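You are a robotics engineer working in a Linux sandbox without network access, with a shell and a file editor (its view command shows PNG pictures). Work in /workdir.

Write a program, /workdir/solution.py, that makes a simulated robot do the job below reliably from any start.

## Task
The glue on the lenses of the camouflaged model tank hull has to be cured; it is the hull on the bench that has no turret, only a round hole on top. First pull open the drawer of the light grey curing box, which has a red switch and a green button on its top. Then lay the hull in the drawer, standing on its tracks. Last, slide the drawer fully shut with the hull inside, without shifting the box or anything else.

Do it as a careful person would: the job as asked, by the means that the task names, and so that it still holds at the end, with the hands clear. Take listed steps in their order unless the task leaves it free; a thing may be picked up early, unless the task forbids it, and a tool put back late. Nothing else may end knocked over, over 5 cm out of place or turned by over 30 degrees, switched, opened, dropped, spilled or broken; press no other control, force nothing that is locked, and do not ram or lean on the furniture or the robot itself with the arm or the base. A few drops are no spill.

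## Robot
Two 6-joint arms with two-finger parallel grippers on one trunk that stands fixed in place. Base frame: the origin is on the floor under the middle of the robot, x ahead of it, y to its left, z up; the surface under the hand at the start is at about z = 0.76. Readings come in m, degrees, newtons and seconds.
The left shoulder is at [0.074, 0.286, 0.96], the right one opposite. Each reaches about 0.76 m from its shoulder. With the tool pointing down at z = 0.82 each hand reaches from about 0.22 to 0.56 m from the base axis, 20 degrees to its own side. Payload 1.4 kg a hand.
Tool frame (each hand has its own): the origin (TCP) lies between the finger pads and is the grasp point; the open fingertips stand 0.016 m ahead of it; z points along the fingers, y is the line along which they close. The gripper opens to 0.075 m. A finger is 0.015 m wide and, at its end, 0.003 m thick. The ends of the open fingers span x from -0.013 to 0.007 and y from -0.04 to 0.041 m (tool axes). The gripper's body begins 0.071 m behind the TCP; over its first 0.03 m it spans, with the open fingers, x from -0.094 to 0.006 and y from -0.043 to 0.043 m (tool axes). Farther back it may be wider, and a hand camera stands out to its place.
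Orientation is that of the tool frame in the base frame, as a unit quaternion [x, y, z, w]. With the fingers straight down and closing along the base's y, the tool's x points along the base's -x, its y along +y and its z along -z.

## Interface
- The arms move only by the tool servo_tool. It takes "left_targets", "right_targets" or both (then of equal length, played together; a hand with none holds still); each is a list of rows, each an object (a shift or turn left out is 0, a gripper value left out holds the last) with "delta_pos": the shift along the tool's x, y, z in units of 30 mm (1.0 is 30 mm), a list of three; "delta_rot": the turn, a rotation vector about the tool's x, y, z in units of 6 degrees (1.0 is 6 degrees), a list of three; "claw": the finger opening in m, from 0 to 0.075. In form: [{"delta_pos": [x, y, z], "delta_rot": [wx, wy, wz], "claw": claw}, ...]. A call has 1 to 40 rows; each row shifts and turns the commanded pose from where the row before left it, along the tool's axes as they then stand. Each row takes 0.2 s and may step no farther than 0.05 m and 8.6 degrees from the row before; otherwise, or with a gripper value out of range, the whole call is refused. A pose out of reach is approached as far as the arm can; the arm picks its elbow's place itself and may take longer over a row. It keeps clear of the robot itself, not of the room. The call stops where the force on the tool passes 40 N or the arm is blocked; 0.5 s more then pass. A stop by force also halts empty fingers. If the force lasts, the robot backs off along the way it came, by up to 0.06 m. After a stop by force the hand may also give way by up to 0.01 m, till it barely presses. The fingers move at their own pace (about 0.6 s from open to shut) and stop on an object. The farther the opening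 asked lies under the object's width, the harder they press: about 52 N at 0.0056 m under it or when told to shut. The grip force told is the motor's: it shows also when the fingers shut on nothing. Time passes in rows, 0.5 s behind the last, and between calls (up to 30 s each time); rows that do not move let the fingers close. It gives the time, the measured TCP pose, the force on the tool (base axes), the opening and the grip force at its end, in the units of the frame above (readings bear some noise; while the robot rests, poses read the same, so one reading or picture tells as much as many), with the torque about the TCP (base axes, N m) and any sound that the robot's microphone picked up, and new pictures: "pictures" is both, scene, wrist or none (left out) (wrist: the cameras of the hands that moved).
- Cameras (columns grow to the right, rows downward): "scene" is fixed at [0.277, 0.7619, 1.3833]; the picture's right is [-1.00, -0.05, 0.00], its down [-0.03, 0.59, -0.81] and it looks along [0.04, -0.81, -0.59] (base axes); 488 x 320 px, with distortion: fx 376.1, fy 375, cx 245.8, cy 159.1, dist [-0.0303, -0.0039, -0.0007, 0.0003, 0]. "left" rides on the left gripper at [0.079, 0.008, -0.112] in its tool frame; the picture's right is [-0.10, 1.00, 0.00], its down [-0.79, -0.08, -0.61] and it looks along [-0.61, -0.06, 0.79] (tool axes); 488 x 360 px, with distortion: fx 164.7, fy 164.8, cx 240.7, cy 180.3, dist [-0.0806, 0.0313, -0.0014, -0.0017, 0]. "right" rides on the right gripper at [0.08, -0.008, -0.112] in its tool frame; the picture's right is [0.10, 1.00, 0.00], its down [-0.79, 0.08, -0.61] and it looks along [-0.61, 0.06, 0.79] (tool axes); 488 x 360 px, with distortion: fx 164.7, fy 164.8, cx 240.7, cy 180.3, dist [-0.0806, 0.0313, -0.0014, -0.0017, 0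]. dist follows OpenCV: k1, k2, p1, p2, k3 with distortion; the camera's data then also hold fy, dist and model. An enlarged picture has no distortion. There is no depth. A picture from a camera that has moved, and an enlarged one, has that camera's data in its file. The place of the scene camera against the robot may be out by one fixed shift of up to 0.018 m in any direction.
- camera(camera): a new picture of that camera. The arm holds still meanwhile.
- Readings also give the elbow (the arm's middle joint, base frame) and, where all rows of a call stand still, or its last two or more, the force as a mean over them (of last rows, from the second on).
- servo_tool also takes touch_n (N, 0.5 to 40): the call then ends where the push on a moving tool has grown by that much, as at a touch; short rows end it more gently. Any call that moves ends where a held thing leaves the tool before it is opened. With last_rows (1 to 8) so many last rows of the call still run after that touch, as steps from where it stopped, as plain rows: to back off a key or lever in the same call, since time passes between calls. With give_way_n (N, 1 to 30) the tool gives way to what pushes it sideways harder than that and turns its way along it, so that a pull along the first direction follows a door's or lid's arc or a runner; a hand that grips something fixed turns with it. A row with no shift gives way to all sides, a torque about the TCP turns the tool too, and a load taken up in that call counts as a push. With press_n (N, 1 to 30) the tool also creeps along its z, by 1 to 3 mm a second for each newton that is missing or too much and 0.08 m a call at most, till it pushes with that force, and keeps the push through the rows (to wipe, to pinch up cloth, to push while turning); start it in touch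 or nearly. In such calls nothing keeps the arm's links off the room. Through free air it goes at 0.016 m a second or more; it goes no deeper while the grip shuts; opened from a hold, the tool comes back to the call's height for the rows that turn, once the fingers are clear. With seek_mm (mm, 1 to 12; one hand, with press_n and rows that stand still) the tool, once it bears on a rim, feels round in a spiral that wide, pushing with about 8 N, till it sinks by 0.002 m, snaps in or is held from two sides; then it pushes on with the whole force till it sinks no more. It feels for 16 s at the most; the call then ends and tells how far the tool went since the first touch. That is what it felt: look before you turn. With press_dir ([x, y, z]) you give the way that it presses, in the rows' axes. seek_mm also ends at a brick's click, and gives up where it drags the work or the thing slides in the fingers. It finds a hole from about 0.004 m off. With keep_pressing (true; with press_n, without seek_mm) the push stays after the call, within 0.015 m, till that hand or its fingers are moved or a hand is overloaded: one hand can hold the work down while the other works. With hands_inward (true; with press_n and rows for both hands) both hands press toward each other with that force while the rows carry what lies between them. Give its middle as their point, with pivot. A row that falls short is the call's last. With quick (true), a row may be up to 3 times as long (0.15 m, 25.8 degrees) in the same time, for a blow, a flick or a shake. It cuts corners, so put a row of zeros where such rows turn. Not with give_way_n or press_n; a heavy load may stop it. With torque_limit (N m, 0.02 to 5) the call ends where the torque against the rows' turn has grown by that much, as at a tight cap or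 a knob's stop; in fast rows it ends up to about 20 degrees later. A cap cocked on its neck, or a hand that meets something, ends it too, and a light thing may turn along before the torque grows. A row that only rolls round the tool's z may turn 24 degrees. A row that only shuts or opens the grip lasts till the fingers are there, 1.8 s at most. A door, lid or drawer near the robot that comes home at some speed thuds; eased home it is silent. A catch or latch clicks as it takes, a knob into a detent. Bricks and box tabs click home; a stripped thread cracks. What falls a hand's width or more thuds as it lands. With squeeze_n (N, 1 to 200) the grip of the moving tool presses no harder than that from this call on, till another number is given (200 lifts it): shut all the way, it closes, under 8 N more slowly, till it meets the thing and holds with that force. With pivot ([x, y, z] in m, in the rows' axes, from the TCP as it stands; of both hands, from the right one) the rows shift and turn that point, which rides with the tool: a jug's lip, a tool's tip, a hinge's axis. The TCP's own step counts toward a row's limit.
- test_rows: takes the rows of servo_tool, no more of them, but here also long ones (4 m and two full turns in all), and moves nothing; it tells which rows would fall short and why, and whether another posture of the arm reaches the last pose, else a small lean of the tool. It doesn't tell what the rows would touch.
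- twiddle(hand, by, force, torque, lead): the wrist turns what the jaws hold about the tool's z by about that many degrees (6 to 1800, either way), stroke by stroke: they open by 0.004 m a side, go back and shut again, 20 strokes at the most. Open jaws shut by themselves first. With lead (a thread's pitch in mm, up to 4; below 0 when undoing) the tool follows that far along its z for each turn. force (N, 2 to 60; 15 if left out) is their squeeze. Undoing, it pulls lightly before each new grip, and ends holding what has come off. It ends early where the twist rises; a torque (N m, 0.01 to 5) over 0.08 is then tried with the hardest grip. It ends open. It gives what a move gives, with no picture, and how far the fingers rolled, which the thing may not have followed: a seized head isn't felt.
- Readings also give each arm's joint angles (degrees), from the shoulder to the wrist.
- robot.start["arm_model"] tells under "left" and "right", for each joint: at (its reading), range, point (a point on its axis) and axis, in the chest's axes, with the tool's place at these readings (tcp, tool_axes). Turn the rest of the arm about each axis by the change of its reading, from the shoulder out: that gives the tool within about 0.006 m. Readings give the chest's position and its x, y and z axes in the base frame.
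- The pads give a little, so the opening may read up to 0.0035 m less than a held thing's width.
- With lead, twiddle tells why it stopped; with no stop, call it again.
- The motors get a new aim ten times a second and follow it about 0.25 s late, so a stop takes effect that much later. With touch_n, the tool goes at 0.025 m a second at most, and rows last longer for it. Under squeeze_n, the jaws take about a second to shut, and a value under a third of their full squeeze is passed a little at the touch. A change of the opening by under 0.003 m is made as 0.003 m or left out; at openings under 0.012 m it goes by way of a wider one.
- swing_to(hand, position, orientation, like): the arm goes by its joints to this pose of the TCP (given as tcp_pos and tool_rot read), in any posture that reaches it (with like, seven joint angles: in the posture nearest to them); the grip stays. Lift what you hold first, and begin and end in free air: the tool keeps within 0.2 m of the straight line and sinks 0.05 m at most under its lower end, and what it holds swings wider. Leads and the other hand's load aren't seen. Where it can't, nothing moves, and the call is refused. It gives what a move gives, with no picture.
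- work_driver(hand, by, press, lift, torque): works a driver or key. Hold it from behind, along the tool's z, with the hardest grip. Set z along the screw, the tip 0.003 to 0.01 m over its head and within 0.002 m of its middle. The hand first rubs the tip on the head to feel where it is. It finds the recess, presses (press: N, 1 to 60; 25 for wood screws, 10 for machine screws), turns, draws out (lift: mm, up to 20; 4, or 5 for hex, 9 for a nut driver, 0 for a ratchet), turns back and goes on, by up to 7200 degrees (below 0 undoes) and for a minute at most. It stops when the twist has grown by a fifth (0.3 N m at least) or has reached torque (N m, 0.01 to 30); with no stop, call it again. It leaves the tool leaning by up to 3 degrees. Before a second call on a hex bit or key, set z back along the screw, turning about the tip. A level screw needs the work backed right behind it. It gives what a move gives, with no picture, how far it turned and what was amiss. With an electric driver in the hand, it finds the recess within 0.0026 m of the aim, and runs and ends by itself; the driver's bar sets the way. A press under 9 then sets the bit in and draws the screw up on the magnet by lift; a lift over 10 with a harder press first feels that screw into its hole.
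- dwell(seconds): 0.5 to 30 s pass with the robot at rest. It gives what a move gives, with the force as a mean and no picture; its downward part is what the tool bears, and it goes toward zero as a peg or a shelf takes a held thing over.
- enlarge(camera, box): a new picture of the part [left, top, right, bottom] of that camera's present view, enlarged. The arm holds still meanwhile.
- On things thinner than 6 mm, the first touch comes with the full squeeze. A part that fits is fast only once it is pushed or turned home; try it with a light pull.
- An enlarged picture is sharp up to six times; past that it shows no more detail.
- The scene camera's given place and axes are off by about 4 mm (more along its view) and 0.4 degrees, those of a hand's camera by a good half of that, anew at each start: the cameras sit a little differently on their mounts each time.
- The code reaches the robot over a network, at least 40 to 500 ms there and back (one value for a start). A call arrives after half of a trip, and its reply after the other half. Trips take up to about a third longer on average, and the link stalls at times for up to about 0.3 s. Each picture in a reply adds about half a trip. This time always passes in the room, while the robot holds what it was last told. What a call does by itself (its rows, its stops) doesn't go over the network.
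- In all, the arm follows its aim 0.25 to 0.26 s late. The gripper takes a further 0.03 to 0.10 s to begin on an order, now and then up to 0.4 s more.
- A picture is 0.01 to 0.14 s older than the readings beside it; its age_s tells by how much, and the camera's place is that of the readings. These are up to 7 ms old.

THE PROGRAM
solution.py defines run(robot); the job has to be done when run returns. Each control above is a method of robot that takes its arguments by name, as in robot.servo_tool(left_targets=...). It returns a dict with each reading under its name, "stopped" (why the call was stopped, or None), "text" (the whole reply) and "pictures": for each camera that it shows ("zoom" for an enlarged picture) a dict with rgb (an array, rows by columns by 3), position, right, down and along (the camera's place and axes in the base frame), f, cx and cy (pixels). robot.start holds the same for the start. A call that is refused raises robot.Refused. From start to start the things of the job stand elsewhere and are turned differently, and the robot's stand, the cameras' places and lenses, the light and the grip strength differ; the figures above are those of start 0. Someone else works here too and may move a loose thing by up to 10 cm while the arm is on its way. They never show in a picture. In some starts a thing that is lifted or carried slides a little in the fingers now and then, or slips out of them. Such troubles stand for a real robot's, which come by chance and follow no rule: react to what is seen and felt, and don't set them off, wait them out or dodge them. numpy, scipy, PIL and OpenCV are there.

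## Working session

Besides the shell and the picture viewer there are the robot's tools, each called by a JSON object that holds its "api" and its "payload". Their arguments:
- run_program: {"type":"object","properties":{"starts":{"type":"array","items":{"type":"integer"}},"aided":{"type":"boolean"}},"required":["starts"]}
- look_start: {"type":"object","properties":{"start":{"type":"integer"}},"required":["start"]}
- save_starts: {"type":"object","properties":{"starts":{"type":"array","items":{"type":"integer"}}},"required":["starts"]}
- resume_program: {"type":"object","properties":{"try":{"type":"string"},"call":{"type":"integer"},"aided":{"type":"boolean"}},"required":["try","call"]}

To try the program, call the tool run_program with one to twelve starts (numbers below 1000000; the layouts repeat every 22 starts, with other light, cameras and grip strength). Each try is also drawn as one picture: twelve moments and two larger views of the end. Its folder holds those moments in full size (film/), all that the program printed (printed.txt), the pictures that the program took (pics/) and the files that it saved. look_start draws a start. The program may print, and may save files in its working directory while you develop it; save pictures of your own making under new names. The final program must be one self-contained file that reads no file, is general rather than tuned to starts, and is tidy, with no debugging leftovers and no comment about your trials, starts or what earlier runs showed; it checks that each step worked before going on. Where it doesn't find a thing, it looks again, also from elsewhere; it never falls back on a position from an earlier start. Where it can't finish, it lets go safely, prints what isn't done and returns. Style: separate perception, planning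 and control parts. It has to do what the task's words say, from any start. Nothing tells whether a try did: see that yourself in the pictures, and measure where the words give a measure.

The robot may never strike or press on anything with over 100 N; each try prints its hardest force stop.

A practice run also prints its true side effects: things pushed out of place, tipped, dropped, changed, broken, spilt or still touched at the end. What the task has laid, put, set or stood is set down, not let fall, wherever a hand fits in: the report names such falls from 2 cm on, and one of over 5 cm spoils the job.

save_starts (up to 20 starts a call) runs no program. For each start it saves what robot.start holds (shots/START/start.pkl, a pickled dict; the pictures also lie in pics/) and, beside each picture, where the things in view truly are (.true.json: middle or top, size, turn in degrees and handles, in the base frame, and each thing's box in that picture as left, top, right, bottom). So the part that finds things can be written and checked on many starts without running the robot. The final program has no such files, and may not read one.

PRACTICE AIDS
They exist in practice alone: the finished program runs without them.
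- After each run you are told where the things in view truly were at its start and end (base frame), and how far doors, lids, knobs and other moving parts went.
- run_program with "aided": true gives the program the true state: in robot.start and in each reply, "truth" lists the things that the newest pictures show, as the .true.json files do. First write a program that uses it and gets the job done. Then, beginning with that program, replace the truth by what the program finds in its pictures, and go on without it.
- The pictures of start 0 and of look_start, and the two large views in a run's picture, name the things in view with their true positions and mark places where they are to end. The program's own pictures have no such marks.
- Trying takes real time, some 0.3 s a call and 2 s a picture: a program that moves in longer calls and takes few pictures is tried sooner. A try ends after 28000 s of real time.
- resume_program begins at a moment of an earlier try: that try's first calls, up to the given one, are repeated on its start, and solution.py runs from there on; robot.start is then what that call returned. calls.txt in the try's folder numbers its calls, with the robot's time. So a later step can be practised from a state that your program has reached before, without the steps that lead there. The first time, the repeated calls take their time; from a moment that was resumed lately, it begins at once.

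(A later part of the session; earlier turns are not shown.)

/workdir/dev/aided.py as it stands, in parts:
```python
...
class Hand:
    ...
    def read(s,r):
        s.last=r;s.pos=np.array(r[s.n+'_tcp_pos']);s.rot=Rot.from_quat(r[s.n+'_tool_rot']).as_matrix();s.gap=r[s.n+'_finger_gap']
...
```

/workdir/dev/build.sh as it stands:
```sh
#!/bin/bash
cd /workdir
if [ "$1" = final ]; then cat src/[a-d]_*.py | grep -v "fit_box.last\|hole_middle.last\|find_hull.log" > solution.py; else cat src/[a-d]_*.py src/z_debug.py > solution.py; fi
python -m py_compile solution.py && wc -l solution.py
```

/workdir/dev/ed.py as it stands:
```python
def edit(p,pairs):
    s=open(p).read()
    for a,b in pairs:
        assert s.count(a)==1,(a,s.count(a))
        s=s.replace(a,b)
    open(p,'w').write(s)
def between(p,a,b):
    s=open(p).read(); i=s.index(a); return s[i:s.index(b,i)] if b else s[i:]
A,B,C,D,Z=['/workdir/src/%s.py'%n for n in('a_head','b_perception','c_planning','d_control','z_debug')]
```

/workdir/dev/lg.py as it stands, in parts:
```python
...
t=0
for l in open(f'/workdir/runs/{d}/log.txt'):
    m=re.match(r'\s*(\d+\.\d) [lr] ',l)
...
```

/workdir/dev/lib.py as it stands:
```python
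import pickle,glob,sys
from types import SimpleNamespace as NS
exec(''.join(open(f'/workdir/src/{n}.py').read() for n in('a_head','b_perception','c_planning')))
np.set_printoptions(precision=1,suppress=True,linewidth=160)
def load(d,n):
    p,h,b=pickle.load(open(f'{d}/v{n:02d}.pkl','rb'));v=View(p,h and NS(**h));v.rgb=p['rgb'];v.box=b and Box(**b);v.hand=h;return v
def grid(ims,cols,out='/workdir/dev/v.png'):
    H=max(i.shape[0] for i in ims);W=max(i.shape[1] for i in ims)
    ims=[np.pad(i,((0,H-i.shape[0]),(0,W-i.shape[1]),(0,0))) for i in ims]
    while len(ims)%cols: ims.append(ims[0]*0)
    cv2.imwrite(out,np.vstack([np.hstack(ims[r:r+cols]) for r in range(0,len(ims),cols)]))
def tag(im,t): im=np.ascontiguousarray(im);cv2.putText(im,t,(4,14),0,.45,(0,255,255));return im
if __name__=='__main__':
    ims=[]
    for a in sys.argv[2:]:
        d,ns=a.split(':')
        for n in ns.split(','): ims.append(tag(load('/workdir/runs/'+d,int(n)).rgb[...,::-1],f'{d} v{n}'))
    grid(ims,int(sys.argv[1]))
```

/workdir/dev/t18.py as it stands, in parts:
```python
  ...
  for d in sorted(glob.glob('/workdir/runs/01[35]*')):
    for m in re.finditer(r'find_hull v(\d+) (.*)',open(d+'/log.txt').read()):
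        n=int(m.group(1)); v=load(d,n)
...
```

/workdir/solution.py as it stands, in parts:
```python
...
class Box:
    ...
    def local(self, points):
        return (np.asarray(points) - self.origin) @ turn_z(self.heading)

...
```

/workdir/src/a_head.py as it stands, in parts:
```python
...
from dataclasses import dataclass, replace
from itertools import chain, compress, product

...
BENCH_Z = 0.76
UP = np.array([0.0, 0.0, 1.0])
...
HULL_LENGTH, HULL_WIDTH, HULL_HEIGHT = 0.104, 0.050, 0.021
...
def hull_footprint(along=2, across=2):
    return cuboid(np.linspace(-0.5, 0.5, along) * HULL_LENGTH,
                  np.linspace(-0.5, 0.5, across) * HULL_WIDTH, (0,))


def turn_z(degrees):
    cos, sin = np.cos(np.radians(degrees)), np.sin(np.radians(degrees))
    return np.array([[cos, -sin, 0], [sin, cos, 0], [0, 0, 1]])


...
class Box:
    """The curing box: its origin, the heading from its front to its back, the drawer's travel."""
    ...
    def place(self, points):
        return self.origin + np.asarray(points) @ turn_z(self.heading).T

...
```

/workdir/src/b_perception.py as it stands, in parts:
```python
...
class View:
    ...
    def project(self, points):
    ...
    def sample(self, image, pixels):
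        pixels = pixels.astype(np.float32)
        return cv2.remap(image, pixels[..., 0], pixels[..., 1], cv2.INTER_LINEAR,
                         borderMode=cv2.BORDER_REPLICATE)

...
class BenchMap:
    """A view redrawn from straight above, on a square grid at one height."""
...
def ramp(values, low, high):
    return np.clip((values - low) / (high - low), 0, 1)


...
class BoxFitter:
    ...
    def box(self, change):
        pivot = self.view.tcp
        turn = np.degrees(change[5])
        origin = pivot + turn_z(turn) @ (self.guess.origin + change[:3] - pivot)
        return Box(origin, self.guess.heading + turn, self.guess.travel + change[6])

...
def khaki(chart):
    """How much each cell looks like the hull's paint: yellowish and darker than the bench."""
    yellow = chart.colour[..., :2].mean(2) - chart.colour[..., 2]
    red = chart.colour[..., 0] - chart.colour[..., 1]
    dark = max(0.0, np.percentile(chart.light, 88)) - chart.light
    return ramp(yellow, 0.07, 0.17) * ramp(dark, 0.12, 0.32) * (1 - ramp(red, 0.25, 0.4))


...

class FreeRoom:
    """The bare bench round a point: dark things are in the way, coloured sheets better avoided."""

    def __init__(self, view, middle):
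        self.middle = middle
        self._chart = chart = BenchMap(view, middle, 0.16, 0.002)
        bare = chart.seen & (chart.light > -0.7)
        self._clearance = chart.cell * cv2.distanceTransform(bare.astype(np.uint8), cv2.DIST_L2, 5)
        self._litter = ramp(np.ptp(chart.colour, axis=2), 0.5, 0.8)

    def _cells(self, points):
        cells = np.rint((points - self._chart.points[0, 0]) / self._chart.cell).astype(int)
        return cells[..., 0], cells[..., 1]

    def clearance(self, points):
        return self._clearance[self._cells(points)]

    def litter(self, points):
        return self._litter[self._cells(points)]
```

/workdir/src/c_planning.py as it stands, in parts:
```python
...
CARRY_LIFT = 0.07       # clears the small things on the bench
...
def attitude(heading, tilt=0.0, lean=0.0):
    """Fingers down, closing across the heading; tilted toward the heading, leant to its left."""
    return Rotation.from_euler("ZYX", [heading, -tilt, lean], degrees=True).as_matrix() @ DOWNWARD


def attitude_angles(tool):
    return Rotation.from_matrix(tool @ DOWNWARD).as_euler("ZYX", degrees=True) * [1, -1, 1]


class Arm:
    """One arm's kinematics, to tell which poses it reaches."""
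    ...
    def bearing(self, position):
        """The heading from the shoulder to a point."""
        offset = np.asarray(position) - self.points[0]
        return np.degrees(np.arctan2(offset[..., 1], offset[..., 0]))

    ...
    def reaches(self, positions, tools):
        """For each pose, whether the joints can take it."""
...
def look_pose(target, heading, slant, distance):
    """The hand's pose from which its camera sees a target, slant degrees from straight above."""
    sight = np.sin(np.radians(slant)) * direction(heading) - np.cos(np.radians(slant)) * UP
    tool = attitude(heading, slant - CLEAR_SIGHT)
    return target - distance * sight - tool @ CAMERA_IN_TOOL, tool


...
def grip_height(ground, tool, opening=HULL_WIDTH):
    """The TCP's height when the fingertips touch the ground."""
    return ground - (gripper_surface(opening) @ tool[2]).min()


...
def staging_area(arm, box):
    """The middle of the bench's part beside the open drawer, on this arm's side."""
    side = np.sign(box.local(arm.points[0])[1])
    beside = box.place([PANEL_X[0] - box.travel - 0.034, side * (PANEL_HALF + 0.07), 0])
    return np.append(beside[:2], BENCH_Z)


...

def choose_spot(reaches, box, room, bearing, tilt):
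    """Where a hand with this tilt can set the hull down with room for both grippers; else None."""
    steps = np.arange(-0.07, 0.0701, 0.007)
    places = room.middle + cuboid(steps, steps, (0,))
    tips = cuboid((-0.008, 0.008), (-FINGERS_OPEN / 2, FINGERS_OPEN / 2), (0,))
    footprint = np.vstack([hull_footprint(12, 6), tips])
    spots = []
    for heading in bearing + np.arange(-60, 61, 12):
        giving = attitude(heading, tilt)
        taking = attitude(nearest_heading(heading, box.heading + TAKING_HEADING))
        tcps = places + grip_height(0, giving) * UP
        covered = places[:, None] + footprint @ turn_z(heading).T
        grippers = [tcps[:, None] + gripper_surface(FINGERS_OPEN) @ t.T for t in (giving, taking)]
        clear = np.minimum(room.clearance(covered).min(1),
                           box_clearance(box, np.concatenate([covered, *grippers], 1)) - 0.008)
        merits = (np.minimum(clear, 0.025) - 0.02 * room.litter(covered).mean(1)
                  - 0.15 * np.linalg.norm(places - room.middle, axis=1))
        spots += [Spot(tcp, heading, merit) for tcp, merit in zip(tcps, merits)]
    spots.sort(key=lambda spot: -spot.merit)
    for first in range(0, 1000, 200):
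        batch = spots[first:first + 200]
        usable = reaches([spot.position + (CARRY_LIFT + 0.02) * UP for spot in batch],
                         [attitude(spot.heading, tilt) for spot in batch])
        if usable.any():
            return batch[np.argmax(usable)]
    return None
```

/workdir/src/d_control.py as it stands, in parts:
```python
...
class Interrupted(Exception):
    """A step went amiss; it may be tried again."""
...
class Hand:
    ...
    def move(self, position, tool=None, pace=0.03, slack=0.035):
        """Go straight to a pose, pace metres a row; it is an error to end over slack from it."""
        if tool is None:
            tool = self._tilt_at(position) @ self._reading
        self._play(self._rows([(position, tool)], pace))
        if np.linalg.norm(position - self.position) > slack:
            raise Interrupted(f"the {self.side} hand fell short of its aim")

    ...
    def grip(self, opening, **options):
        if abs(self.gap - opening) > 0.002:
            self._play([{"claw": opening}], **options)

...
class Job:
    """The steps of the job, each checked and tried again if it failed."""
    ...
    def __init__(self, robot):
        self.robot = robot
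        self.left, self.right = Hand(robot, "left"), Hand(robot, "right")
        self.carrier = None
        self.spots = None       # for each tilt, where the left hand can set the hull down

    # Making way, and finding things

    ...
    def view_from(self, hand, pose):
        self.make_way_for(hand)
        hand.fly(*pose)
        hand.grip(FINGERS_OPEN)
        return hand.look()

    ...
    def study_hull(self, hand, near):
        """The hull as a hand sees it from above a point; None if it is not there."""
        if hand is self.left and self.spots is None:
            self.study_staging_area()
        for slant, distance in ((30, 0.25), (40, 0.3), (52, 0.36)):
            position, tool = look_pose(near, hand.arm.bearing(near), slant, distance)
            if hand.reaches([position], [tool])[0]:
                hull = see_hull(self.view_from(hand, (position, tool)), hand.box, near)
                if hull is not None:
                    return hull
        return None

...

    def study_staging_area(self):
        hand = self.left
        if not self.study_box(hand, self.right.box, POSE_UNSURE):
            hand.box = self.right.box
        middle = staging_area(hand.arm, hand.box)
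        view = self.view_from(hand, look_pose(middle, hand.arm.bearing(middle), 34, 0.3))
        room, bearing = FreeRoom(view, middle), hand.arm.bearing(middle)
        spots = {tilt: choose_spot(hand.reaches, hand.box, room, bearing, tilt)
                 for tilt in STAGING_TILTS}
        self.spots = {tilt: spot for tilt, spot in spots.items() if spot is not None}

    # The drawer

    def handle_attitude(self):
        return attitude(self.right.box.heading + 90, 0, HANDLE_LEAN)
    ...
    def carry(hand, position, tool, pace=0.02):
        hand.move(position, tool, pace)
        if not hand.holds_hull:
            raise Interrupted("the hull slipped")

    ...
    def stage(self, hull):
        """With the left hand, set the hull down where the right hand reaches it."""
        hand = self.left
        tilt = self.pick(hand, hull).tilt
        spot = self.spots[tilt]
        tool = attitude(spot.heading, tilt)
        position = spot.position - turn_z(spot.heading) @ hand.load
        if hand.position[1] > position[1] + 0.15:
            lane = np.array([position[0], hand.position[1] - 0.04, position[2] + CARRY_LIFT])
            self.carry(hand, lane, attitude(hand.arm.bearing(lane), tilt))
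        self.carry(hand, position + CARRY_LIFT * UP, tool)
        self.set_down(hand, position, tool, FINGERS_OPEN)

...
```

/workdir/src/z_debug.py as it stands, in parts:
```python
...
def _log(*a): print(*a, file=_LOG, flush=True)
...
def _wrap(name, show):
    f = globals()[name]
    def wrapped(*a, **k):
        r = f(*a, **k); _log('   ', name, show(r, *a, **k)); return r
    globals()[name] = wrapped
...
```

View /workdir/dev/v.png

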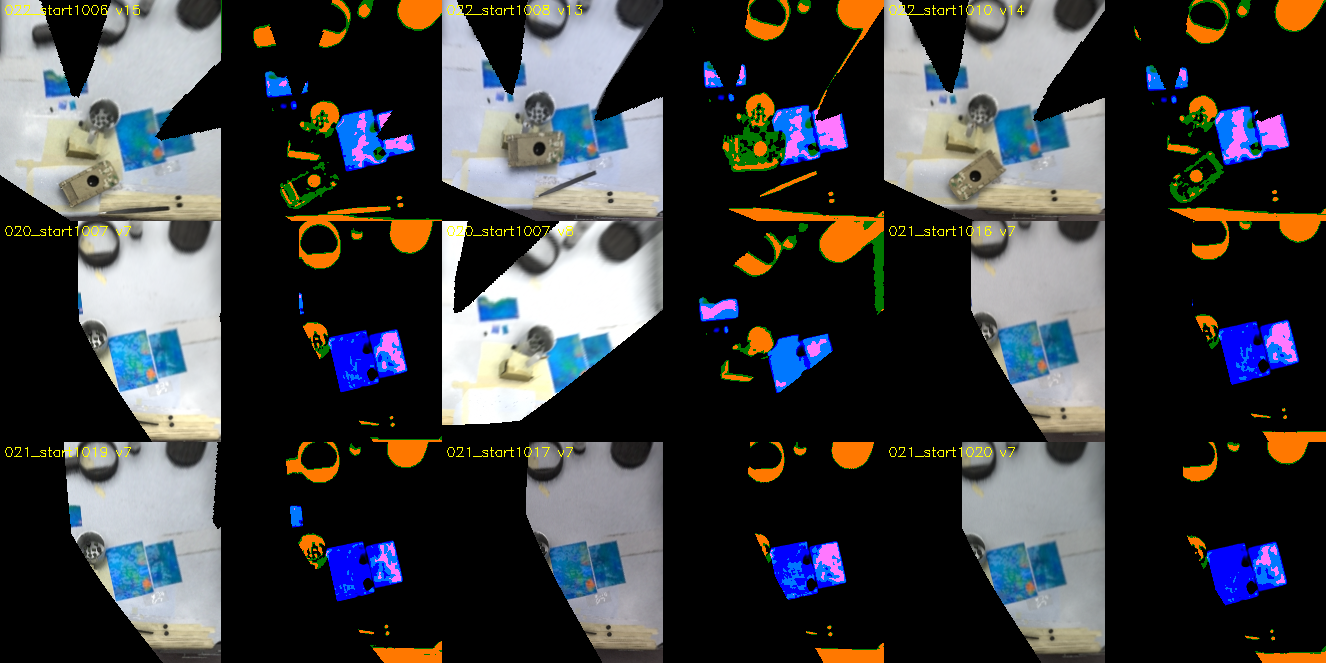

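```bash
cd /workdir && mkdir -p bak && cp -r src bak/src_021 && cd dev && cat > /tmp/e.py <<'EOF'
import sys; sys.path.insert(0,'/workdir/dev')
from ed import *
edit(B,[
(between(B,"class FreeRoom:",None),'''class FreeRoom:
    """The bare bench round a point: dark things are in the way, coloured sheets better avoided."""

    def __init__(self, view, middle, half, hull_at=None):
        self.middle = middle
        self._chart = chart = BenchMap(view, middle, half, 0.002)
        self._litter = ramp(np.ptp(chart.colour, axis=2), 0.5, 0.8)
        bare = chart.light > -0.7
        if hull_at is not None:
            bare |= np.linalg.norm(chart.points - hull_at, axis=2) < 0.75 * HULL_LENGTH
        foil = chart.colour[..., 1:].max(2) - chart.colour[..., 0] > 0.4
        self._to_dark, self._to_solid = (
            chart.cell * cv2.distanceTransform((free & chart.seen).astype(np.uint8), cv2.DIST_L2, 5)
            for free in (bare, bare | foil))

    def _cells(self, points):
        cells = np.rint((points[..., :2] - self._chart.points[0, 0, :2]) / self._chart.cell)
        cells = np.clip(cells.astype(int), 0, len(self._litter) - 1)
        return cells[..., 0], cells[..., 1]

    def clearance(self, points):
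        return self._to_dark[self._cells(points)]

    def landing_room(self, points):
        """The clearance from all but flat foil, which takes no harm if the hull lands on it."""
        return self._to_solid[self._cells(points)]

    def litter(self, points):
        return self._litter[self._cells(points)]
'''),
])
s=open(C).read().rstrip('\n')+'\n'
s+='''

def slip_risks(room, routes, offset):
    """For routes of (x, y, heading): their lengths, the parts over other things weighted most."""
    steps = np.linspace(routes[:, :-1], routes[:, 1:], 10, axis=2)[..., None, :]
    cos, sin = np.cos(np.radians(steps[..., 2])), np.sin(np.radians(steps[..., 2]))
    x, y, _ = (hull_footprint(6, 3) + offset).T
    covered = steps[..., :2] + np.stack([cos * x - sin * y, sin * x + cos * y], -1)
    crowded = 1 - ramp(room.landing_room(covered).min(-1), 0, 0.025)
    lengths = np.linalg.norm(np.diff(routes[..., :2], axis=1), axis=2)
    return np.sum(lengths * (0.15 + crowded.mean(2)), 1)


def lane_to_spot(arm, reaches, room, start, end, tilt, offset):
    """The two ends of the barest lane across the bench between two (x, y, heading), as poses."""
    routes = []
    for x, enter, leave, skew in product(end[0] + np.arange(-0.03, 0.25, 0.01), (0.05, 0.2, 0.35),
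                                         (0.55, 0.7, 0.85), (0, -25, -45, -60)):
        ends = [np.array([x, start[1] + share * (end[1] - start[1])]) for share in (enter, leave)]
        routes.append([start, *[[*xy, arm.bearing(np.append(xy, 0)) + skew] for xy in ends], end])
    routes = np.array(routes)
    lanes = routes[np.argsort(slip_risks(room, routes, offset)), 1:3].reshape(-1, 3)
    height = grip_height(BENCH_Z, attitude(0, tilt)) + CARRY_LIFT
    for first in range(0, len(lanes), 200):
        poses = [(np.array([x, y, height]), attitude(heading, tilt))
                 for x, y, heading in lanes[first:first + 200]]
        usable = reaches([position + 0.02 * UP for position, _ in poses],
                         [tool for _, tool in poses]).reshape(-1, 2).all(1)
        if usable.any():
            return poses[2 * np.argmax(usable):][:2]
    return []
'''
open(C,'w').write(s)
edit(D,[
("""        self.spots = None       # for each tilt, where the left hand can set the hull down
""","""        self.spots = None       # for each tilt, where the left hand can set the hull down
        self.room = None        # the bench on its way there
"""),
("            self.study_staging_area()\n","            self.study_bench(near)\n"),
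("""    def study_staging_area(self):
        hand = self.left
""",'''    def study_bench(self, hull_at):
        """With the left hand, find where to set the hull down and what lies on the way there."""
        hand = self.left
'''),
("FreeRoom(view, middle), hand.arm.bearing(middle)","FreeRoom(view, middle, 0.16), hand.arm.bearing(middle)"),
("""        self.spots = {tilt: spot for tilt, spot in spots.items() if spot is not None}
""","""        self.spots = {tilt: spot for tilt, spot in spots.items() if spot is not None}
        midway = np.array([middle[0] + 0.08, (middle[1] + hull_at[1]) / 2, BENCH_Z])
        view = self.view_from(hand, look_pose(midway, 0, 35, 0.45))
        self.room = FreeRoom(view, midway, 0.35, hull_at)
"""),
("""            lane = np.array([position[0], hand.position[1] - 0.04, position[2] + CARRY_LIFT])
            self.carry(hand, lane, attitude(hand.arm.bearing(lane), tilt))
""","""            start, end = [*hand.position[:2], hand.heading], [*position[:2], spot.heading]
            for pose in lane_to_spot(hand.arm, hand.reaches, self.room, start, end, tilt, hand.load):
                self.carry(hand, *pose)
"""),
])
EOF
python /tmp/e.py; grep -n "^$" /workdir/src/d_control.py | head -2; tail -c 50 /workdir/src/b_perception.py | od -c | tail -3; head -4 /workdir/src/c_planning.py | cut -c1-20 | cat -A | head; head -3 /workdir/src/d_control.py | cut -c1-20 | cat -A
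cat > /tmp/t.py <<'EOF'
import sys; sys.path.insert(0,'/workdir/dev')
from lib import *
start=pickle.load(open('/workdir/shots/0/start.pkl','rb')); arm=Arm(start,'left')
for bx,by in ((.6,-.18),(.6,-.23),(.65,-.18),(.65,-.23),(.7,-.23),(.7,-.28)):
    b=Box(np.array([bx,by,.76]),0,0.145); m=staging_area(arm,b); out=[]
    for hy in (0.15,0.3,0.45,0.55,0.7):
        mid=np.array([m[0]+0.08,(m[1]+by+hy)/2,.76]); p,t=look_pose(mid,0,35,0.45)
        out.append((np.round(p*1000).astype(int).tolist(),bool(arm.reaches([p],[t])[0])))
    print(bx,by,out)
EOF
python /tmp/t.py
```

```text
4:
7:
0000040   f   .   _   c   e   l   l   s   (   p   o   i   n   t   s   )
0000060   ]  \n
0000062
# ------------------$
# Planning$
# ------------------$
$
# ------------------$
# Control$
# ------------------$
0.6 -0.18 [([257, -24, 1056], False), ([257, 51, 1056], True), ([257, 126, 1056], True), ([257, 176, 1056], True), ([257, 251, 1056], True)]
0.6 -0.23 [([257, -74, 1056], False), ([257, 1, 1056], True), ([257, 76, 1056], True), ([257, 126, 1056], True), ([257, 201, 1056], True)]
0.65 -0.18 [([307, -24, 1056], False), ([307, 51, 1056], True), ([307, 126, 1056], True), ([307, 176, 1056], True), ([307, 251, 1056], True)]
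0.65 -0.23 [([307, -74, 1056], False), ([307, 1, 1056], True), ([307, 76, 1056], True), ([307, 126, 1056], True), ([307, 201, 1056], True)]
0.7 -0.23 [([357, -74, 1056], False), ([357, 1, 1056], False), ([357, 76, 1056], True), ([357, 126, 1056], True), ([357, 201, 1056], True)]
0.7 -0.28 [([357, -124, 1056], False), ([357, -49, 1056], False), ([357, 26, 1056], True), ([357, 76, 1056], True), ([357, 151, 1056], True)]
```

```bash
cd /workdir && printf '\n\n' >> src/b_perception.py && printf '\n' >> src/c_planning.py && sed -i 's/look_pose(midway, 0, 35, 0.45)/look_pose(midway, hand.arm.bearing(midway), 35, 0.45)/' src/d_control.py && sed -i 's/look_pose(mid,0,/look_pose(mid,arm.bearing(mid),/' /tmp/t.py && python /tmp/t.py | sed -E 's/\[[0-9, -]+\], //g'
cat >> src/z_debug.py <<'EOF'
_wrap('lane_to_spot', lambda r, *a: f"{np.array(a[3])*[1000,1000,1]} -> {[(p*1000, round(attitude_angles(t)[0])) for p, t in r]} -> {np.array(a[4])*[1000,1000,1]}".replace('array', ''))
EOF
cat > src/y_hook2.py <<'EOF'


# ---- development only: let the hull fall somewhere along the left hand's way ----
_carry0 = Job.carry
_hook = {'done': False}
def _carry(hand, position, tool, pace=0.02):
    if hand.side == 'left' and not _hook['done']:
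        y0, y1 = hand.box.local(hand.position)[1], hand.box.local(position)[1]
        want = WANT0 + WANT1 * ((abs(hand.robot.start['left_tcp_pos'][0]) * 7919) % 1)
        if y0 > want > y1:
            _hook['done'] = True
            f = (y0 - want) / (y0 - y1)
            a0, a1 = attitude_angles(hand.attitude), attitude_angles(tool)
            hand.move(hand.position + f * (position - hand.position), attitude(*(a0 + f * (a1 - a0))), pace)
            _log('HOOK at', hand.box.local(hand.position) * 1000, hand.heading)
            hand.grip(0.06)
            hand.grip(0.0, squeeze_n=25)
            raise Interrupted('the hull slipped (hook)')
    _carry0(hand, position, tool, pace)
Job.carry = staticmethod(_carry)
EOF
dev/build.sh && cat src/y_hook2.py >> solution.py && echo "WANT0, WANT1 = 0.35, 0.08" >> solution.py
```

```text
0.6 -0.18 [(True), (True), (True), (True), (True)]
0.6 -0.23 [(True), (True), (True), (True), (True)]
0.65 -0.18 [(True), (True), (True), (True), (True)]
0.65 -0.23 [(True), (True), (True), (True), (True)]
0.7 -0.23 [(True), (True), (True), (True), (True)]
0.7 -0.28 [(False), (True), (True), (True), (True)]
1399 solution.py
```

{"api": "run_program", "payload": {"starts": [1006,1007,1008]}}

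```text
start 1006: the program ran to its end; ended at 226 s after 145 calls; force stops 0; side effects: none; picture: runs/023_start1006/film.png
truly, at the start (base frame, m): curing box drawer middle [0.549, -0.23, 0.782], slid to 0.0 (shut 0.0, open 0.15); model tank hull middle [0.331, 0.358, 0.771], turned 93.0 degrees; outlet box switch middle [0.3, -0.595, 0.801], turned to -8.0 degrees (shut 8.0, open -8.0); black tweezers leaf middle [0.272, 0.07, 0.764], turned to -0.0 degrees (shut 0.0, open 2.0); black tweezers middle [0.277, 0.078, 0.764], turned 82.0 degrees; curing box plug middle [0.385, -0.595, 0.812], turned 180.0 degrees; taped glue stand middle [0.377, 0.161, 0.779], turned -97.0 degrees; holographic foil sheet middle [0.395, 0.059, 0.76], its own corners [[0.332, 0.085, 0.76], [0.349, 0.008, 0.765], [0.458, 0.032, 0.76], [0.441, 0.11, 0.76]], 100% lying open; small parts tin middle [0.43, 0.134, 0.769], turned -90.0 degrees; curing box cord middle [0.417, -0.424, 0.775]; used foil sheet middle [0.41, -0.012, 0.76], its own corners [[0.359, 0.007, 0.76], [0.373, -0.051, 0.76], [0.46, -0.031, 0.76], [0.447, 0.028, 0.76]], 100% lying open; fume fan plug middle [0.49, -0.595, 0.812], turned 180.0 degrees; fume fan cord middle [0.515, -0.457, 0.779]; foil offcut middle [0.508, 0.201, 0.76], its own corners [[0.48, 0.241, 0.76], [0.489, 0.157, 0.76], [0.533, 0.161, 0.76], [0.535, 0.247, 0.76]], 100% lying open; curing box power switch middle [0.545, -0.165, 0.866], turned to 8.0 degrees (shut 8.0, open -8.0); curing box start button middle [0.545, -0.29, 0.867], slid to -0.0 (shut 0.0, open 0.004)
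truly, at the end (base frame, m): curing box drawer middle [0.549, -0.23, 0.782], slid to 0.0 (shut 0.0, open 0.15); model tank hull middle [0.574, -0.231, 0.783], turned 1.0 degrees; curing box cord middle [0.417, -0.424, 0.775]; curing box start button middle [0.545, -0.29, 0.867], slid to -0.0 (shut 0.0, open 0.004); glue needle middle [0.379, 0.159, 0.795], turned -90.0 degrees; model stowage box middle [0.455, 0.23, 0.761], turned 20.0 degrees; taped glue stand middle [0.377, 0.161, 0.779], turned -97.0 degrees; fume fan cord middle [0.515, -0.457, 0.779]; foil snippet middle [0.466, 0.208, 0.76], its own corners [[0.458, 0.217, 0.76], [0.456, 0.201, 0.76], [0.474, 0.199, 0.76], [0.476, 0.215, 0.76]], 100% lying open; rolled tape scrap middle [0.412, 0.166, 0.762], turned 7.0 degrees; model road wheel middle [0.426, 0.172, 0.762], turned -69.0 degrees; curing box power switch middle [0.545, -0.165, 0.866], turned to 8.0 degrees (shut 8.0, open -8.0); curing box plug middle [0.385, -0.595, 0.812], turned 180.0 degrees; foil snippet middle [0.465, 0.188, 0.76], its own corners [[0.455, 0.192, 0.76], [0.457, 0.18, 0.76], [0.475, 0.184, 0.76], [0.473, 0.196, 0.76]], 100% lying open; nearly empty bag of model parts middle [0.375, 0.554, 0.765]; model hatch middle [0.415, 0.143, 0.765], turned -40.0 degrees
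truly, parts that move: curing box drawer slides from 0 (shut) to 150 (open) mm: 0 at the start, 0 to 144.5 on the way, 0 at the end; outlet box switch turns from 8 (shut) to -8 (open) degrees: -8 at the start, -8 to -8 on the way, -8 at the end; black tweezers leaf turns from 0 (shut) to 2 (open) degrees: -0 at the start, -0 to -0 on the way, -0 at the end; curing box power switch turns from 8 (shut) to -8 (open) degrees: 8 at the start, 8 to 8 on the way, 8 at the end; curing box start button slides from 0 (shut) to 4 (open) mm: -0 at the start, -0 to -0 on the way, -0 at the end; fume fan switch turns from 8 (shut) to -8 (open) degrees: 8 at the start, 8 to 8 on the way, 8 at the end; fan rotor turns from 0 (shut) to 360 (open) degrees: 0 at the start, 0 to 0 on the way, 0 at the end
Moving the hull: the hull slipped (hook).
Done: the hull stands in the shut drawer.

start 1007: the program ran to its end; ended at 228 s after 146 calls; force stops 0; side effects: none; picture: runs/023_start1007/film.png
truly, at the start (base frame, m): curing box drawer middle [0.649, -0.28, 0.782], slid to 0.0 (shut 0.0, open 0.15); model tank hull middle [0.46, 0.332, 0.771], turned 19.0 degrees; black tweezers leaf middle [0.372, 0.021, 0.764], turned to -0.0 degrees (shut 0.0, open 2.0); black tweezers middle [0.377, 0.028, 0.764], turned 82.0 degrees; taped glue stand middle [0.477, 0.111, 0.779], turned -97.0 degrees; holographic foil sheet middle [0.495, 0.009, 0.76], its own corners [[0.432, 0.036, 0.76], [0.449, -0.042, 0.765], [0.558, -0.018, 0.76], [0.541, 0.06, 0.76]], 100% lying open; small parts tin middle [0.53, 0.084, 0.769], turned -90.0 degrees; used foil sheet middle [0.51, -0.062, 0.76], its own corners [[0.459, -0.043, 0.76], [0.473, -0.101, 0.76], [0.56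, -0.081, 0.76], [0.547, -0.022, 0.76]], 100% lying open; foil snippet middle [0.566, 0.158, 0.76], its own corners [[0.558, 0.167, 0.76], [0.556, 0.151, 0.76], [0.574, 0.149, 0.76], [0.576, 0.165, 0.76]], 100% lying open; foil offcut middle [0.608, 0.152, 0.76], its own corners [[0.58, 0.191, 0.76], [0.589, 0.107, 0.76], [0.633, 0.111, 0.76], [0.635, 0.197, 0.76]], 100% lying open; curing box cord middle [0.517, -0.473, 0.775]; curing box power switch middle [0.645, -0.215, 0.866], turned to 8.0 degrees (shut 8.0, open -8.0); curing box start button middle [0.645, -0.34, 0.867], slid to -0.0 (shut 0.0, open 0.004); magnifying glass middle [0.71, 0.125, 0.769], turned -78.0 degrees; outlet box switch middle [0.4, -0.645, 0.801], turned to -8.0 degrees (shut 8.0, open -8.0); curing box middle [0.7, -0.28, 0.812], turned -90.0 degrees
truly, at the end (base frame, m): curing box drawer middle [0.649, -0.28, 0.782], slid to 0.0 (shut 0.0, open 0.15); model tank hull middle [0.671, -0.278, 0.783], turned -179.0 degrees; curing box cord middle [0.517, -0.473, 0.775]; nearly empty bag of model parts middle [0.475, 0.504, 0.765]; curing box start button middle [0.645, -0.34, 0.867], slid to -0.0 (shut 0.0, open 0.004); glue needle middle [0.475, 0.108, 0.791], turned -89.0 degrees; taped glue stand middle [0.477, 0.111, 0.779], turned -97.0 degrees; outlet box switch middle [0.4, -0.645, 0.801], turned to -8.0 degrees (shut 8.0, open -8.0); show case hood middle [0.47, 0.62, 0.794], turned -93.0 degrees; curing box power switch middle [0.645, -0.215, 0.866], turned to 8.0 degrees (shut 8.0, open -8.0); model road wheel middle [0.366, -0.068, 0.762], turned 50.0 degrees; model road wheel middle [0.38, -0.066, 0.762], turned 22.0 degrees; curing box plug middle [0.485, -0.645, 0.812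], turned 180.0 degrees; show case middle [0.47, 0.62, 0.766], turned -93.0 degrees; foil snippet middle [0.566, 0.158, 0.76], its own corners [[0.558, 0.167, 0.76], [0.556, 0.151, 0.76], [0.574, 0.149, 0.76], [0.576, 0.165, 0.76]], 100% lying open; fume fan cord middle [0.615, -0.507, 0.779]
truly, parts that move: curing box drawer slides from 0 (shut) to 150 (open) mm: 0 at the start, 0 to 147 on the way, 0 at the end; black tweezers leaf turns from 0 (shut) to 2 (open) degrees: -0 at the start, -0 to -0 on the way, -0 at the end; curing box power switch turns from 8 (shut) to -8 (open) degrees: 8 at the start, 8 to 8 on the way, 8 at the end; curing box start button slides from 0 (shut) to 4 (open) mm: -0 at the start, -0 to -0 on the way, -0 at the end; outlet box switch turns from 8 (shut) to -8 (open) degrees: -8 at the start, -8 to -8 on the way, -8 at the end; fume fan switch turns from 8 (shut) to -8 (open) degrees: 8 at the start, 8 to 8 on the way, 8 at the end; fan rotor turns from 0 (shut) to 360 (open) degrees: 0 at the start, 0 to 0 on the way, 0 at the end; top bench pedestal drawer slides from 0 (shut) to 455 (open) mm: 0 at the start, 0 to 0 on the way, 0 at the end
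Moving the hull: the hull slipped (hook).
Done: the hull stands in the shut drawer.

start 1008: the program ran to its end; ended at 253 s after 175 calls; force stops 0; side effects: none; picture: runs/023_start1008/film.png
truly, at the start (base frame, m): curing box drawer middle [0.599, -0.18, 0.782], slid to 0.0 (shut 0.0, open 0.15); model tank hull middle [0.535, 0.393, 0.771], turned 46.0 degrees; black tweezers middle [0.327, 0.128, 0.764], turned 82.0 degrees; black tweezers leaf middle [0.322, 0.12, 0.764], turned to -0.0 degrees (shut 0.0, open 2.0); taped glue stand middle [0.427, 0.211, 0.779], turned -97.0 degrees; holographic foil sheet middle [0.445, 0.109, 0.76], its own corners [[0.382, 0.135, 0.76], [0.399, 0.058, 0.765], [0.508, 0.082, 0.76], [0.491, 0.16, 0.76]], 100% lying open; small parts tin middle [0.48, 0.184, 0.769], turned -90.0 degrees; model road wheel middle [0.33, 0.034, 0.762], turned 22.0 degrees; curing box start button middle [0.595, -0.24, 0.867], slid to -0.0 (shut 0.0, open 0.004); model road wheel middle [0.316, 0.032, 0.762], turned 50.0 degrees; curing box power switch middle [0.595, -0.115, 0.866], turned to 8.0 degrees (shut 8.0, open -8.0); used foil sheet middle [0.46, 0.038, 0.76], its own corners [[0.409, 0.057, 0.76], [0.423, -0.001, 0.76], [0.51, 0.019, 0.76], [0.497, 0.078, 0.76]], 100% lying open; curing box cord middle [0.467, -0.374, 0.775]; foil snippet middle [0.515, 0.238, 0.76], its own corners [[0.505, 0.242, 0.76], [0.507, 0.23, 0.76], [0.525, 0.234, 0.76], [0.523, 0.246, 0.76]], 100% lying open; foil snippet middle [0.516, 0.258, 0.76], its own corners [[0.508, 0.267, 0.76], [0.506, 0.251, 0.76], [0.524, 0.249, 0.76], [0.526, 0.265, 0.76]], 100% lying open; foil offcut middle [0.558, 0.251, 0.76], its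 own corners [[0.53, 0.291, 0.76], [0.539, 0.207, 0.76], [0.583, 0.211, 0.76], [0.585, 0.297, 0.76]], 100% lying open
truly, at the end (base frame, m): curing box drawer middle [0.599, -0.18, 0.782], slid to 0.0 (shut 0.0, open 0.15); model tank hull middle [0.622, -0.176, 0.783], turned 1.0 degrees; curing box cord middle [0.467, -0.374, 0.775]; glue needle middle [0.429, 0.209, 0.795], turned -90.0 degrees; outlet box switch middle [0.35, -0.545, 0.801], turned to -8.0 degrees (shut 8.0, open -8.0); taped glue stand middle [0.427, 0.211, 0.779], turned -97.0 degrees; curing box plug middle [0.435, -0.545, 0.812], turned 180.0 degrees; rolled tape scrap middle [0.462, 0.216, 0.762], turned 7.0 degrees; model road wheel middle [0.477, 0.222, 0.762], turned -69.0 degrees; model hatch middle [0.465, 0.193, 0.765], turned -40.0 degrees; model hatch middle [0.477, 0.199, 0.765], turned 40.0 degrees; curing box start button middle [0.595, -0.24, 0.867], slid to -0.0 (shut 0.0, open 0.004); foil snippet middle [0.516, 0.258, 0.76], its own corners [[0.508, 0.267, 0.76], [0.506, 0.251, 0.76], [0.524, 0.249, 0.76], [0.526, 0.265, 0.76]], 100% lying open; model stowage box middle [0.465, 0.181, 0.766], turned -61.0 degrees; model hatch middle [0.474, 0.189, 0.765], turned 7.0 degrees; model stowage box middle [0.484, 0.19, 0.766], turned 5.0 degrees
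truly, parts that move: curing box drawer slides from 0 (shut) to 150 (open) mm: 0 at the start, 0 to 142.8 on the way, 0 at the end; black tweezers leaf turns from 0 (shut) to 2 (open) degrees: -0 at the start, -0 to -0 on the way, -0 at the end; curing box start button slides from 0 (shut) to 4 (open) mm: -0 at the start, -0 to -0 on the way, -0 at the end; curing box power switch turns from 8 (shut) to -8 (open) degrees: 8 at the start, 8 to 8 on the way, 8 at the end; fume fan switch turns from 8 (shut) to -8 (open) degrees: 8 at the start, 8 to 8 on the way, 8 at the end; outlet box switch turns from 8 (shut) to -8 (open) degrees: -8 at the start, -8 to -8 on the way, -8 at the end
Moving the hull: the hull slipped (hook).
Moving the hull: the right hand stopped: stopped in row 6 (right hand): the held thing left the tool; the commanded pose is now the measured one.
Done: the hull stands in the shut drawer.
```

```bash
cd /workdir && cat > dev/route.py <<'EOF'
import sys,re; sys.path.insert(0,'/workdir/dev')
from lib import *
ims=[]
for d in sys.argv[2:]:
    log=open(f'/workdir/runs/{d}/log.txt').read()
    n=int(re.findall(r'find_hull v(\d+)',log[log.index('choose_spot'):])[0])-1
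    v=load('/workdir/runs/'+d,n); mid=v.box.place([-0.17,0.37,0]); mid[2]=BENCH_Z
    room=FreeRoom(v,mid,0.28); ch=room._chart
    im=(v.sample(np.ascontiguousarray(v.rgb[...,::-1]),v.project(ch.points))*ch.seen[...,None]).astype(np.uint8)
    im[(room._to_solid==0)&ch.seen]=(0,0,200)
    im=np.ascontiguousarray(im)
    for k,line in enumerate(re.findall(r'lane_to_spot (.*)',log)[:1]):
        r=np.array([float(x) for x in re.findall(r'-?\d+\.?\d*',line)]); print(d,r)
        pts=np.array([r[:3],r[[3,4,6]],r[[7,8,10]],r[11:14]])*[.001,.001,1]
        for a,b in zip(pts,pts[1:]):
            for s in np.linspace(a,b,4):
                c=(np.append(s[:2],0)+hull_footprint()@turn_z(s[2]).T-ch.points[0,0])/ch.cell
                cv2.polylines(im,[c[[0,1,3,2]][:,1::-1].astype(np.int32)],True,(0,160,0))
    ims.append(tag(cv2.resize(im[::-1,::-1],None,fx=1.3,fy=1.3),d))
grid(ims,int(sys.argv[1]))
EOF
python dev/route.py 3 023_start1006 023_start1007 023_start1008; grep -h "HOOK" runs/023_*/log.txt
```

```text
023_start1006 [ 339.9  359.9    1.9  520.7  205.3  847.9  -72.   520.7  -15.5  847.9  -94.   300.7  -81.7 -116.5]
023_start1007 [ 452.   332.3  -71.6  473.   309.7  847.9    1.   473.   -52.3  847.9  -40.   393.  -120.2   -1.7]
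023_start1008 [ 527.5  400.1  -44.7  567.1  255.1  847.9  -65.   567.1  110.1  847.9  -81.   377.1  -14.2 -105.4]
HOOK at [-77.3 378.7  84.1] -79.59962931190411
HOOK at [-224.1  410.9   96.2] -20.210821800137957
HOOK at [-96.3 371.   88.5] -73.335616590041
```

View /workdir/dev/v.png

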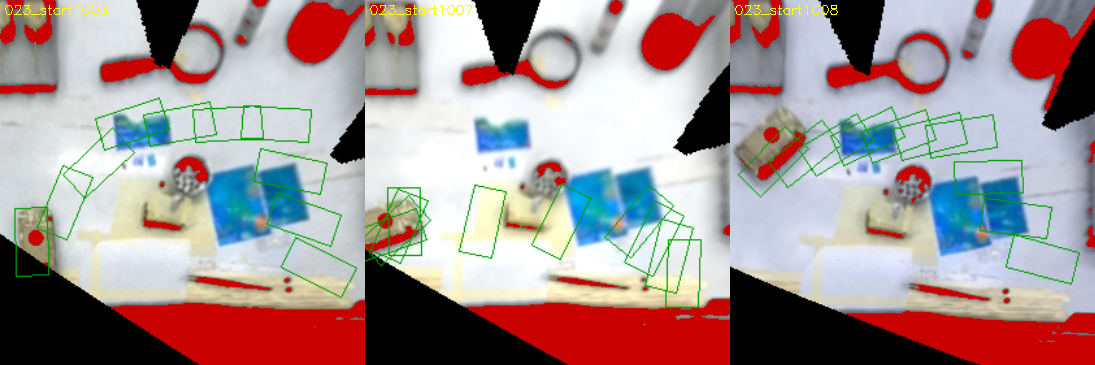

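```bash
cd /workdir && grep -h "choose_spot\|fit_box v6" runs/023_start1007/log.txt runs/022_start1007/log.txt; cd dev && cat > /tmp/e.py <<'EOF'
import sys; sys.path.insert(0,'/workdir/dev')
from ed import *
edit(C,[
(between(C,"def slip_risks",None),'''def slip_risks(room, routes, offset):
    """For routes of (x, y, heading): their lengths, the parts over other things weighted most."""
    steps = np.linspace(routes[:, :-1], routes[:, 1:], 12, axis=2)[..., None, :]
    cos, sin = np.cos(np.radians(steps[..., 2])), np.sin(np.radians(steps[..., 2]))
    x, y, _ = (hull_footprint(6, 3) + offset).T
    covered = steps[..., :2] + np.stack([cos * x - sin * y, sin * x + cos * y], -1)
    crowded = 1 - ramp(room.landing_room(covered), 0, 0.025)
    lengths = np.linalg.norm(np.diff(routes[..., :2], axis=1), axis=2)
    return np.sum(lengths * (0.03 + crowded.mean((2, 3))), 1)


def lane_to_spot(arm, reaches, room, start, end, tilt, offset):
    """The two ends of the barest lane across the bench between two (x, y, heading), as poses."""
    height = grip_height(BENCH_Z, attitude(0, tilt)) + CARRY_LIFT
    ys = np.interp((0.1, 0.25, 0.4, 0.55, 0.65, 0.75, 0.85), (0, 1), (start[1], end[1]))
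    xs = end[0] + np.arange(-0.03, 0.25, 0.01)
    stops = [[x, y, arm.bearing([x, y, 0]) + skew]
             for x, skew, y in product(xs, (0, -30, -55), ys)]
    usable = reaches([np.array([x, y, height]) for x, y, _ in stops],
                     [attitude(heading, tilt) for _, _, heading in stops])
    routes = np.array([[start, stops[lane + enter], stops[lane + leave], end]
                       for lane in range(0, len(stops), len(ys))
                       for enter, leave in combinations(range(len(ys)), 2)
                       if usable[lane + enter] and usable[lane + leave]])
    if not len(routes):
        return []
    best = routes[np.argmin(slip_risks(room, routes, offset))]
    return [(np.array([x, y, height]), attitude(heading, tilt)) for x, y, heading in best[1:3]]

'''),
])
edit(A,[("from itertools import chain, compress, product","from itertools import chain, combinations, compress, product")])
EOF
python /tmp/e.py
cat > route2.py <<'EOF'
import sys,re,time; sys.path.insert(0,'/workdir/dev')
from lib import *
arm=Arm(pickle.load(open('/workdir/shots/0/start.pkl','rb')),'left')
ims=[]
for d in sys.argv[2:]:
    log=open(f'/workdir/runs/{d}/log.txt').read()
    n=int(re.findall(r'find_hull v(\d+)',log[log.index('choose_spot'):])[0])-1
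    v=load('/workdir/runs/'+d,n); mid=v.box.place([-0.17,0.37,0]); mid[2]=BENCH_Z
    r=np.array([float(x) for x in re.findall(r'-?\d+\.?\d*',re.findall(r'lane_to_spot (.*)',log)[0])])
    s0,e0=r[:3]*[.001,.001,1],r[-3:]*[.001,.001,1]
    room=FreeRoom(v,mid,0.28,np.append(s0[:2],BENCH_Z)); ch=room._chart
    f=turn_z(arm.bearing(v.tcp)); skew=f.T@v.hand['tilt']@f
    def reaches(ps,ts): return arm.reaches(ps,[(turn_z(arm.bearing(p))@skew@turn_z(arm.bearing(p)).T).T@t for p,t in zip(ps,ts)])
    for s in (s0, np.append(v.box.place([-0.28,0.5,0])[:2],30)):
        im=(v.sample(np.ascontiguousarray(v.rgb[...,::-1]),v.project(ch.points))*ch.seen[...,None]).astype(np.uint8)
        im[(room._to_solid==0)&ch.seen]=(0,0,200); im=np.ascontiguousarray(im)
        t=time.time(); L=lane_to_spot(arm,reaches,room,s,e0,26,np.zeros(3)); t=time.time()-t
        pts=np.array([s]+[[*p[:2],attitude_angles(tl)[0]] for p,tl in L]+[e0]); print(d,(pts*[1000,1000,1]).round().astype(int).tolist(),round(t,2))
        for a,b in zip(pts,pts[1:]):
            for q in np.linspace(a,b,4):
                c=(np.append(q[:2],0)+hull_footprint()@turn_z(q[2]).T-ch.points[0,0])/ch.cell
                cv2.polylines(im,[c[[0,1,3,2]][:,1::-1].astype(np.int32)],True,(0,160,0))
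        ims.append(tag(im[::-1,::-1],d))
grid(ims,int(sys.argv[1]))
EOF
python route2.py 3 023_start1006 023_start1007 023_start1008
```

```text
    fit_box v6 [ 704.4 -280.7  759.6] head 0.4 travel 149.5 tilt [ 0.1 -0.4] score 67 panel 0.81
    choose_spot tilt 26 [ 410.3 -120.7  777.9] -2 merit 15.7 middle [ 417.3 -120.7  760. ]
    choose_spot tilt 13 [431.3 -57.7 777.4] -110 merit 2.7 middle [ 417.3 -120.7  760. ]
    choose_spot None
    fit_box v6 [ 703.5 -279.4  758.8] head 0.3 travel 149.1 tilt [ 0.4 -0.2] score 67 panel 0.84
    choose_spot tilt 26 [ 417.2 -111.7  777.9] -110 merit 18.5 middle [ 417.2 -118.7  760. ]
    choose_spot tilt 13 [424.2 -76.7 777.4] -74 merit 2.4 middle [ 417.2 -118.7  760. ]
    choose_spot None
023_start1006 [[340, 360, 2], [521, 183, -69], [521, 29, -85], [301, -82, -116]] 0.32
023_start1006 [[324, 260, 30], [521, 175, -70], [521, 38, -85], [301, -82, -116]] 0.25
023_start1007 [[452, 332, -72], [463, 219, -11], [463, -52, -41], [393, -120, -2]] 0.23
023_start1007 [[421, 217, 30], [433, 32, -91], [433, -70, -100], [393, -120, -2]] 0.22
023_start1008 [[528, 400, -45], [587, 131, -73], [587, 89, -77], [377, -14, -105]] 0.24
023_start1008 [[388, 318, 30], [577, 284, -57], [577, 102, -76], [377, -14, -105]] 0.24
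```

View /workdir/dev/v.png

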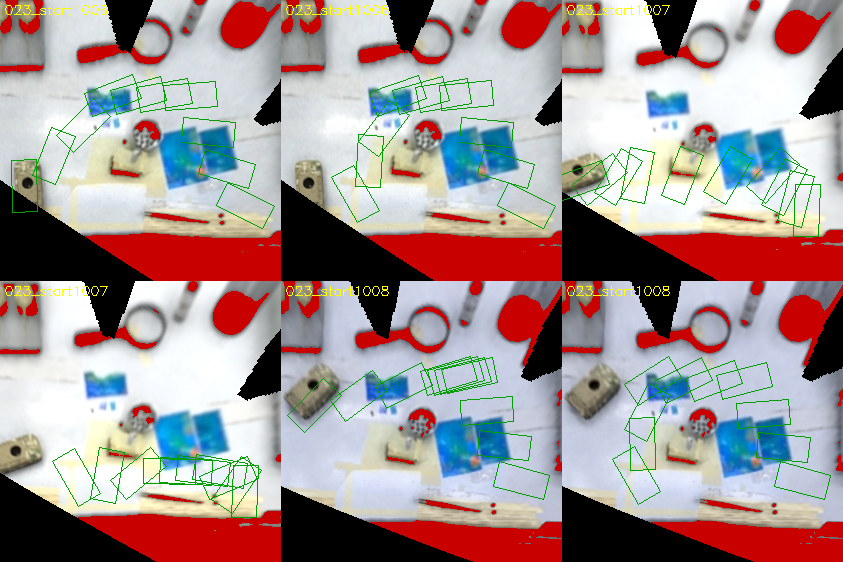

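```bash
cd /workdir/dev && cat > /tmp/e.py <<'EOF'
import sys; sys.path.insert(0,'/workdir/dev')
from ed import *
edit(B,[
(between(B,"class FreeRoom:","    def _cells"),'''class FreeRoom:
    """The bare bench round a point: dark things are in the way, coloured sheets better avoided."""

    def __init__(self, view, middle, half, hull_at=None):
        self.middle = middle
        self._chart = chart = BenchMap(view, middle, half, 0.002)
        self._litter = ramp(np.ptp(chart.colour, axis=2), 0.5, 0.8)
        self._to_dark = self._distance_from(chart.light < -0.7)
        foil = chart.colour[..., 1:].max(2) - chart.colour[..., 0] > 0.3
        solid = ((chart.light < -0.4) | (khaki(chart) > 0.5)) & ~foil
        if hull_at is not None:
            solid &= np.linalg.norm(chart.points - hull_at, axis=2) > 0.75 * HULL_LENGTH
        self._to_solid = self._distance_from(solid)

    def _distance_from(self, taken):
        free = (self._chart.seen & ~taken).astype(np.uint8)
        return self._chart.cell * cv2.distanceTransform(free, cv2.DIST_L2, 5)

'''),
])
EOF
python /tmp/e.py; python route2.py 3 023_start1006 023_start1007 023_start1008
```

```text
023_start1006 [[340, 360, 2], [521, 183, -69], [521, -15, -89], [301, -82, -116]] 0.29
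023_start1006 [[324, 260, 30], [521, 226, -64], [521, -30, -91], [301, -82, -116]] 0.25
023_start1007 [[452, 332, -72], [593, 151, -46], [593, 83, -52], [393, -120, -2]] 0.28
023_start1007 [[421, 217, 30], [433, 32, -91], [433, -70, -100], [393, -120, -2]] 0.26
023_start1008 [[528, 400, -45], [567, 172, -69], [567, 48, -81], [377, -14, -105]] 0.28
023_start1008 [[388, 318, 30], [567, 284, -57], [567, 69, -80], [377, -14, -105]] 0.25
```

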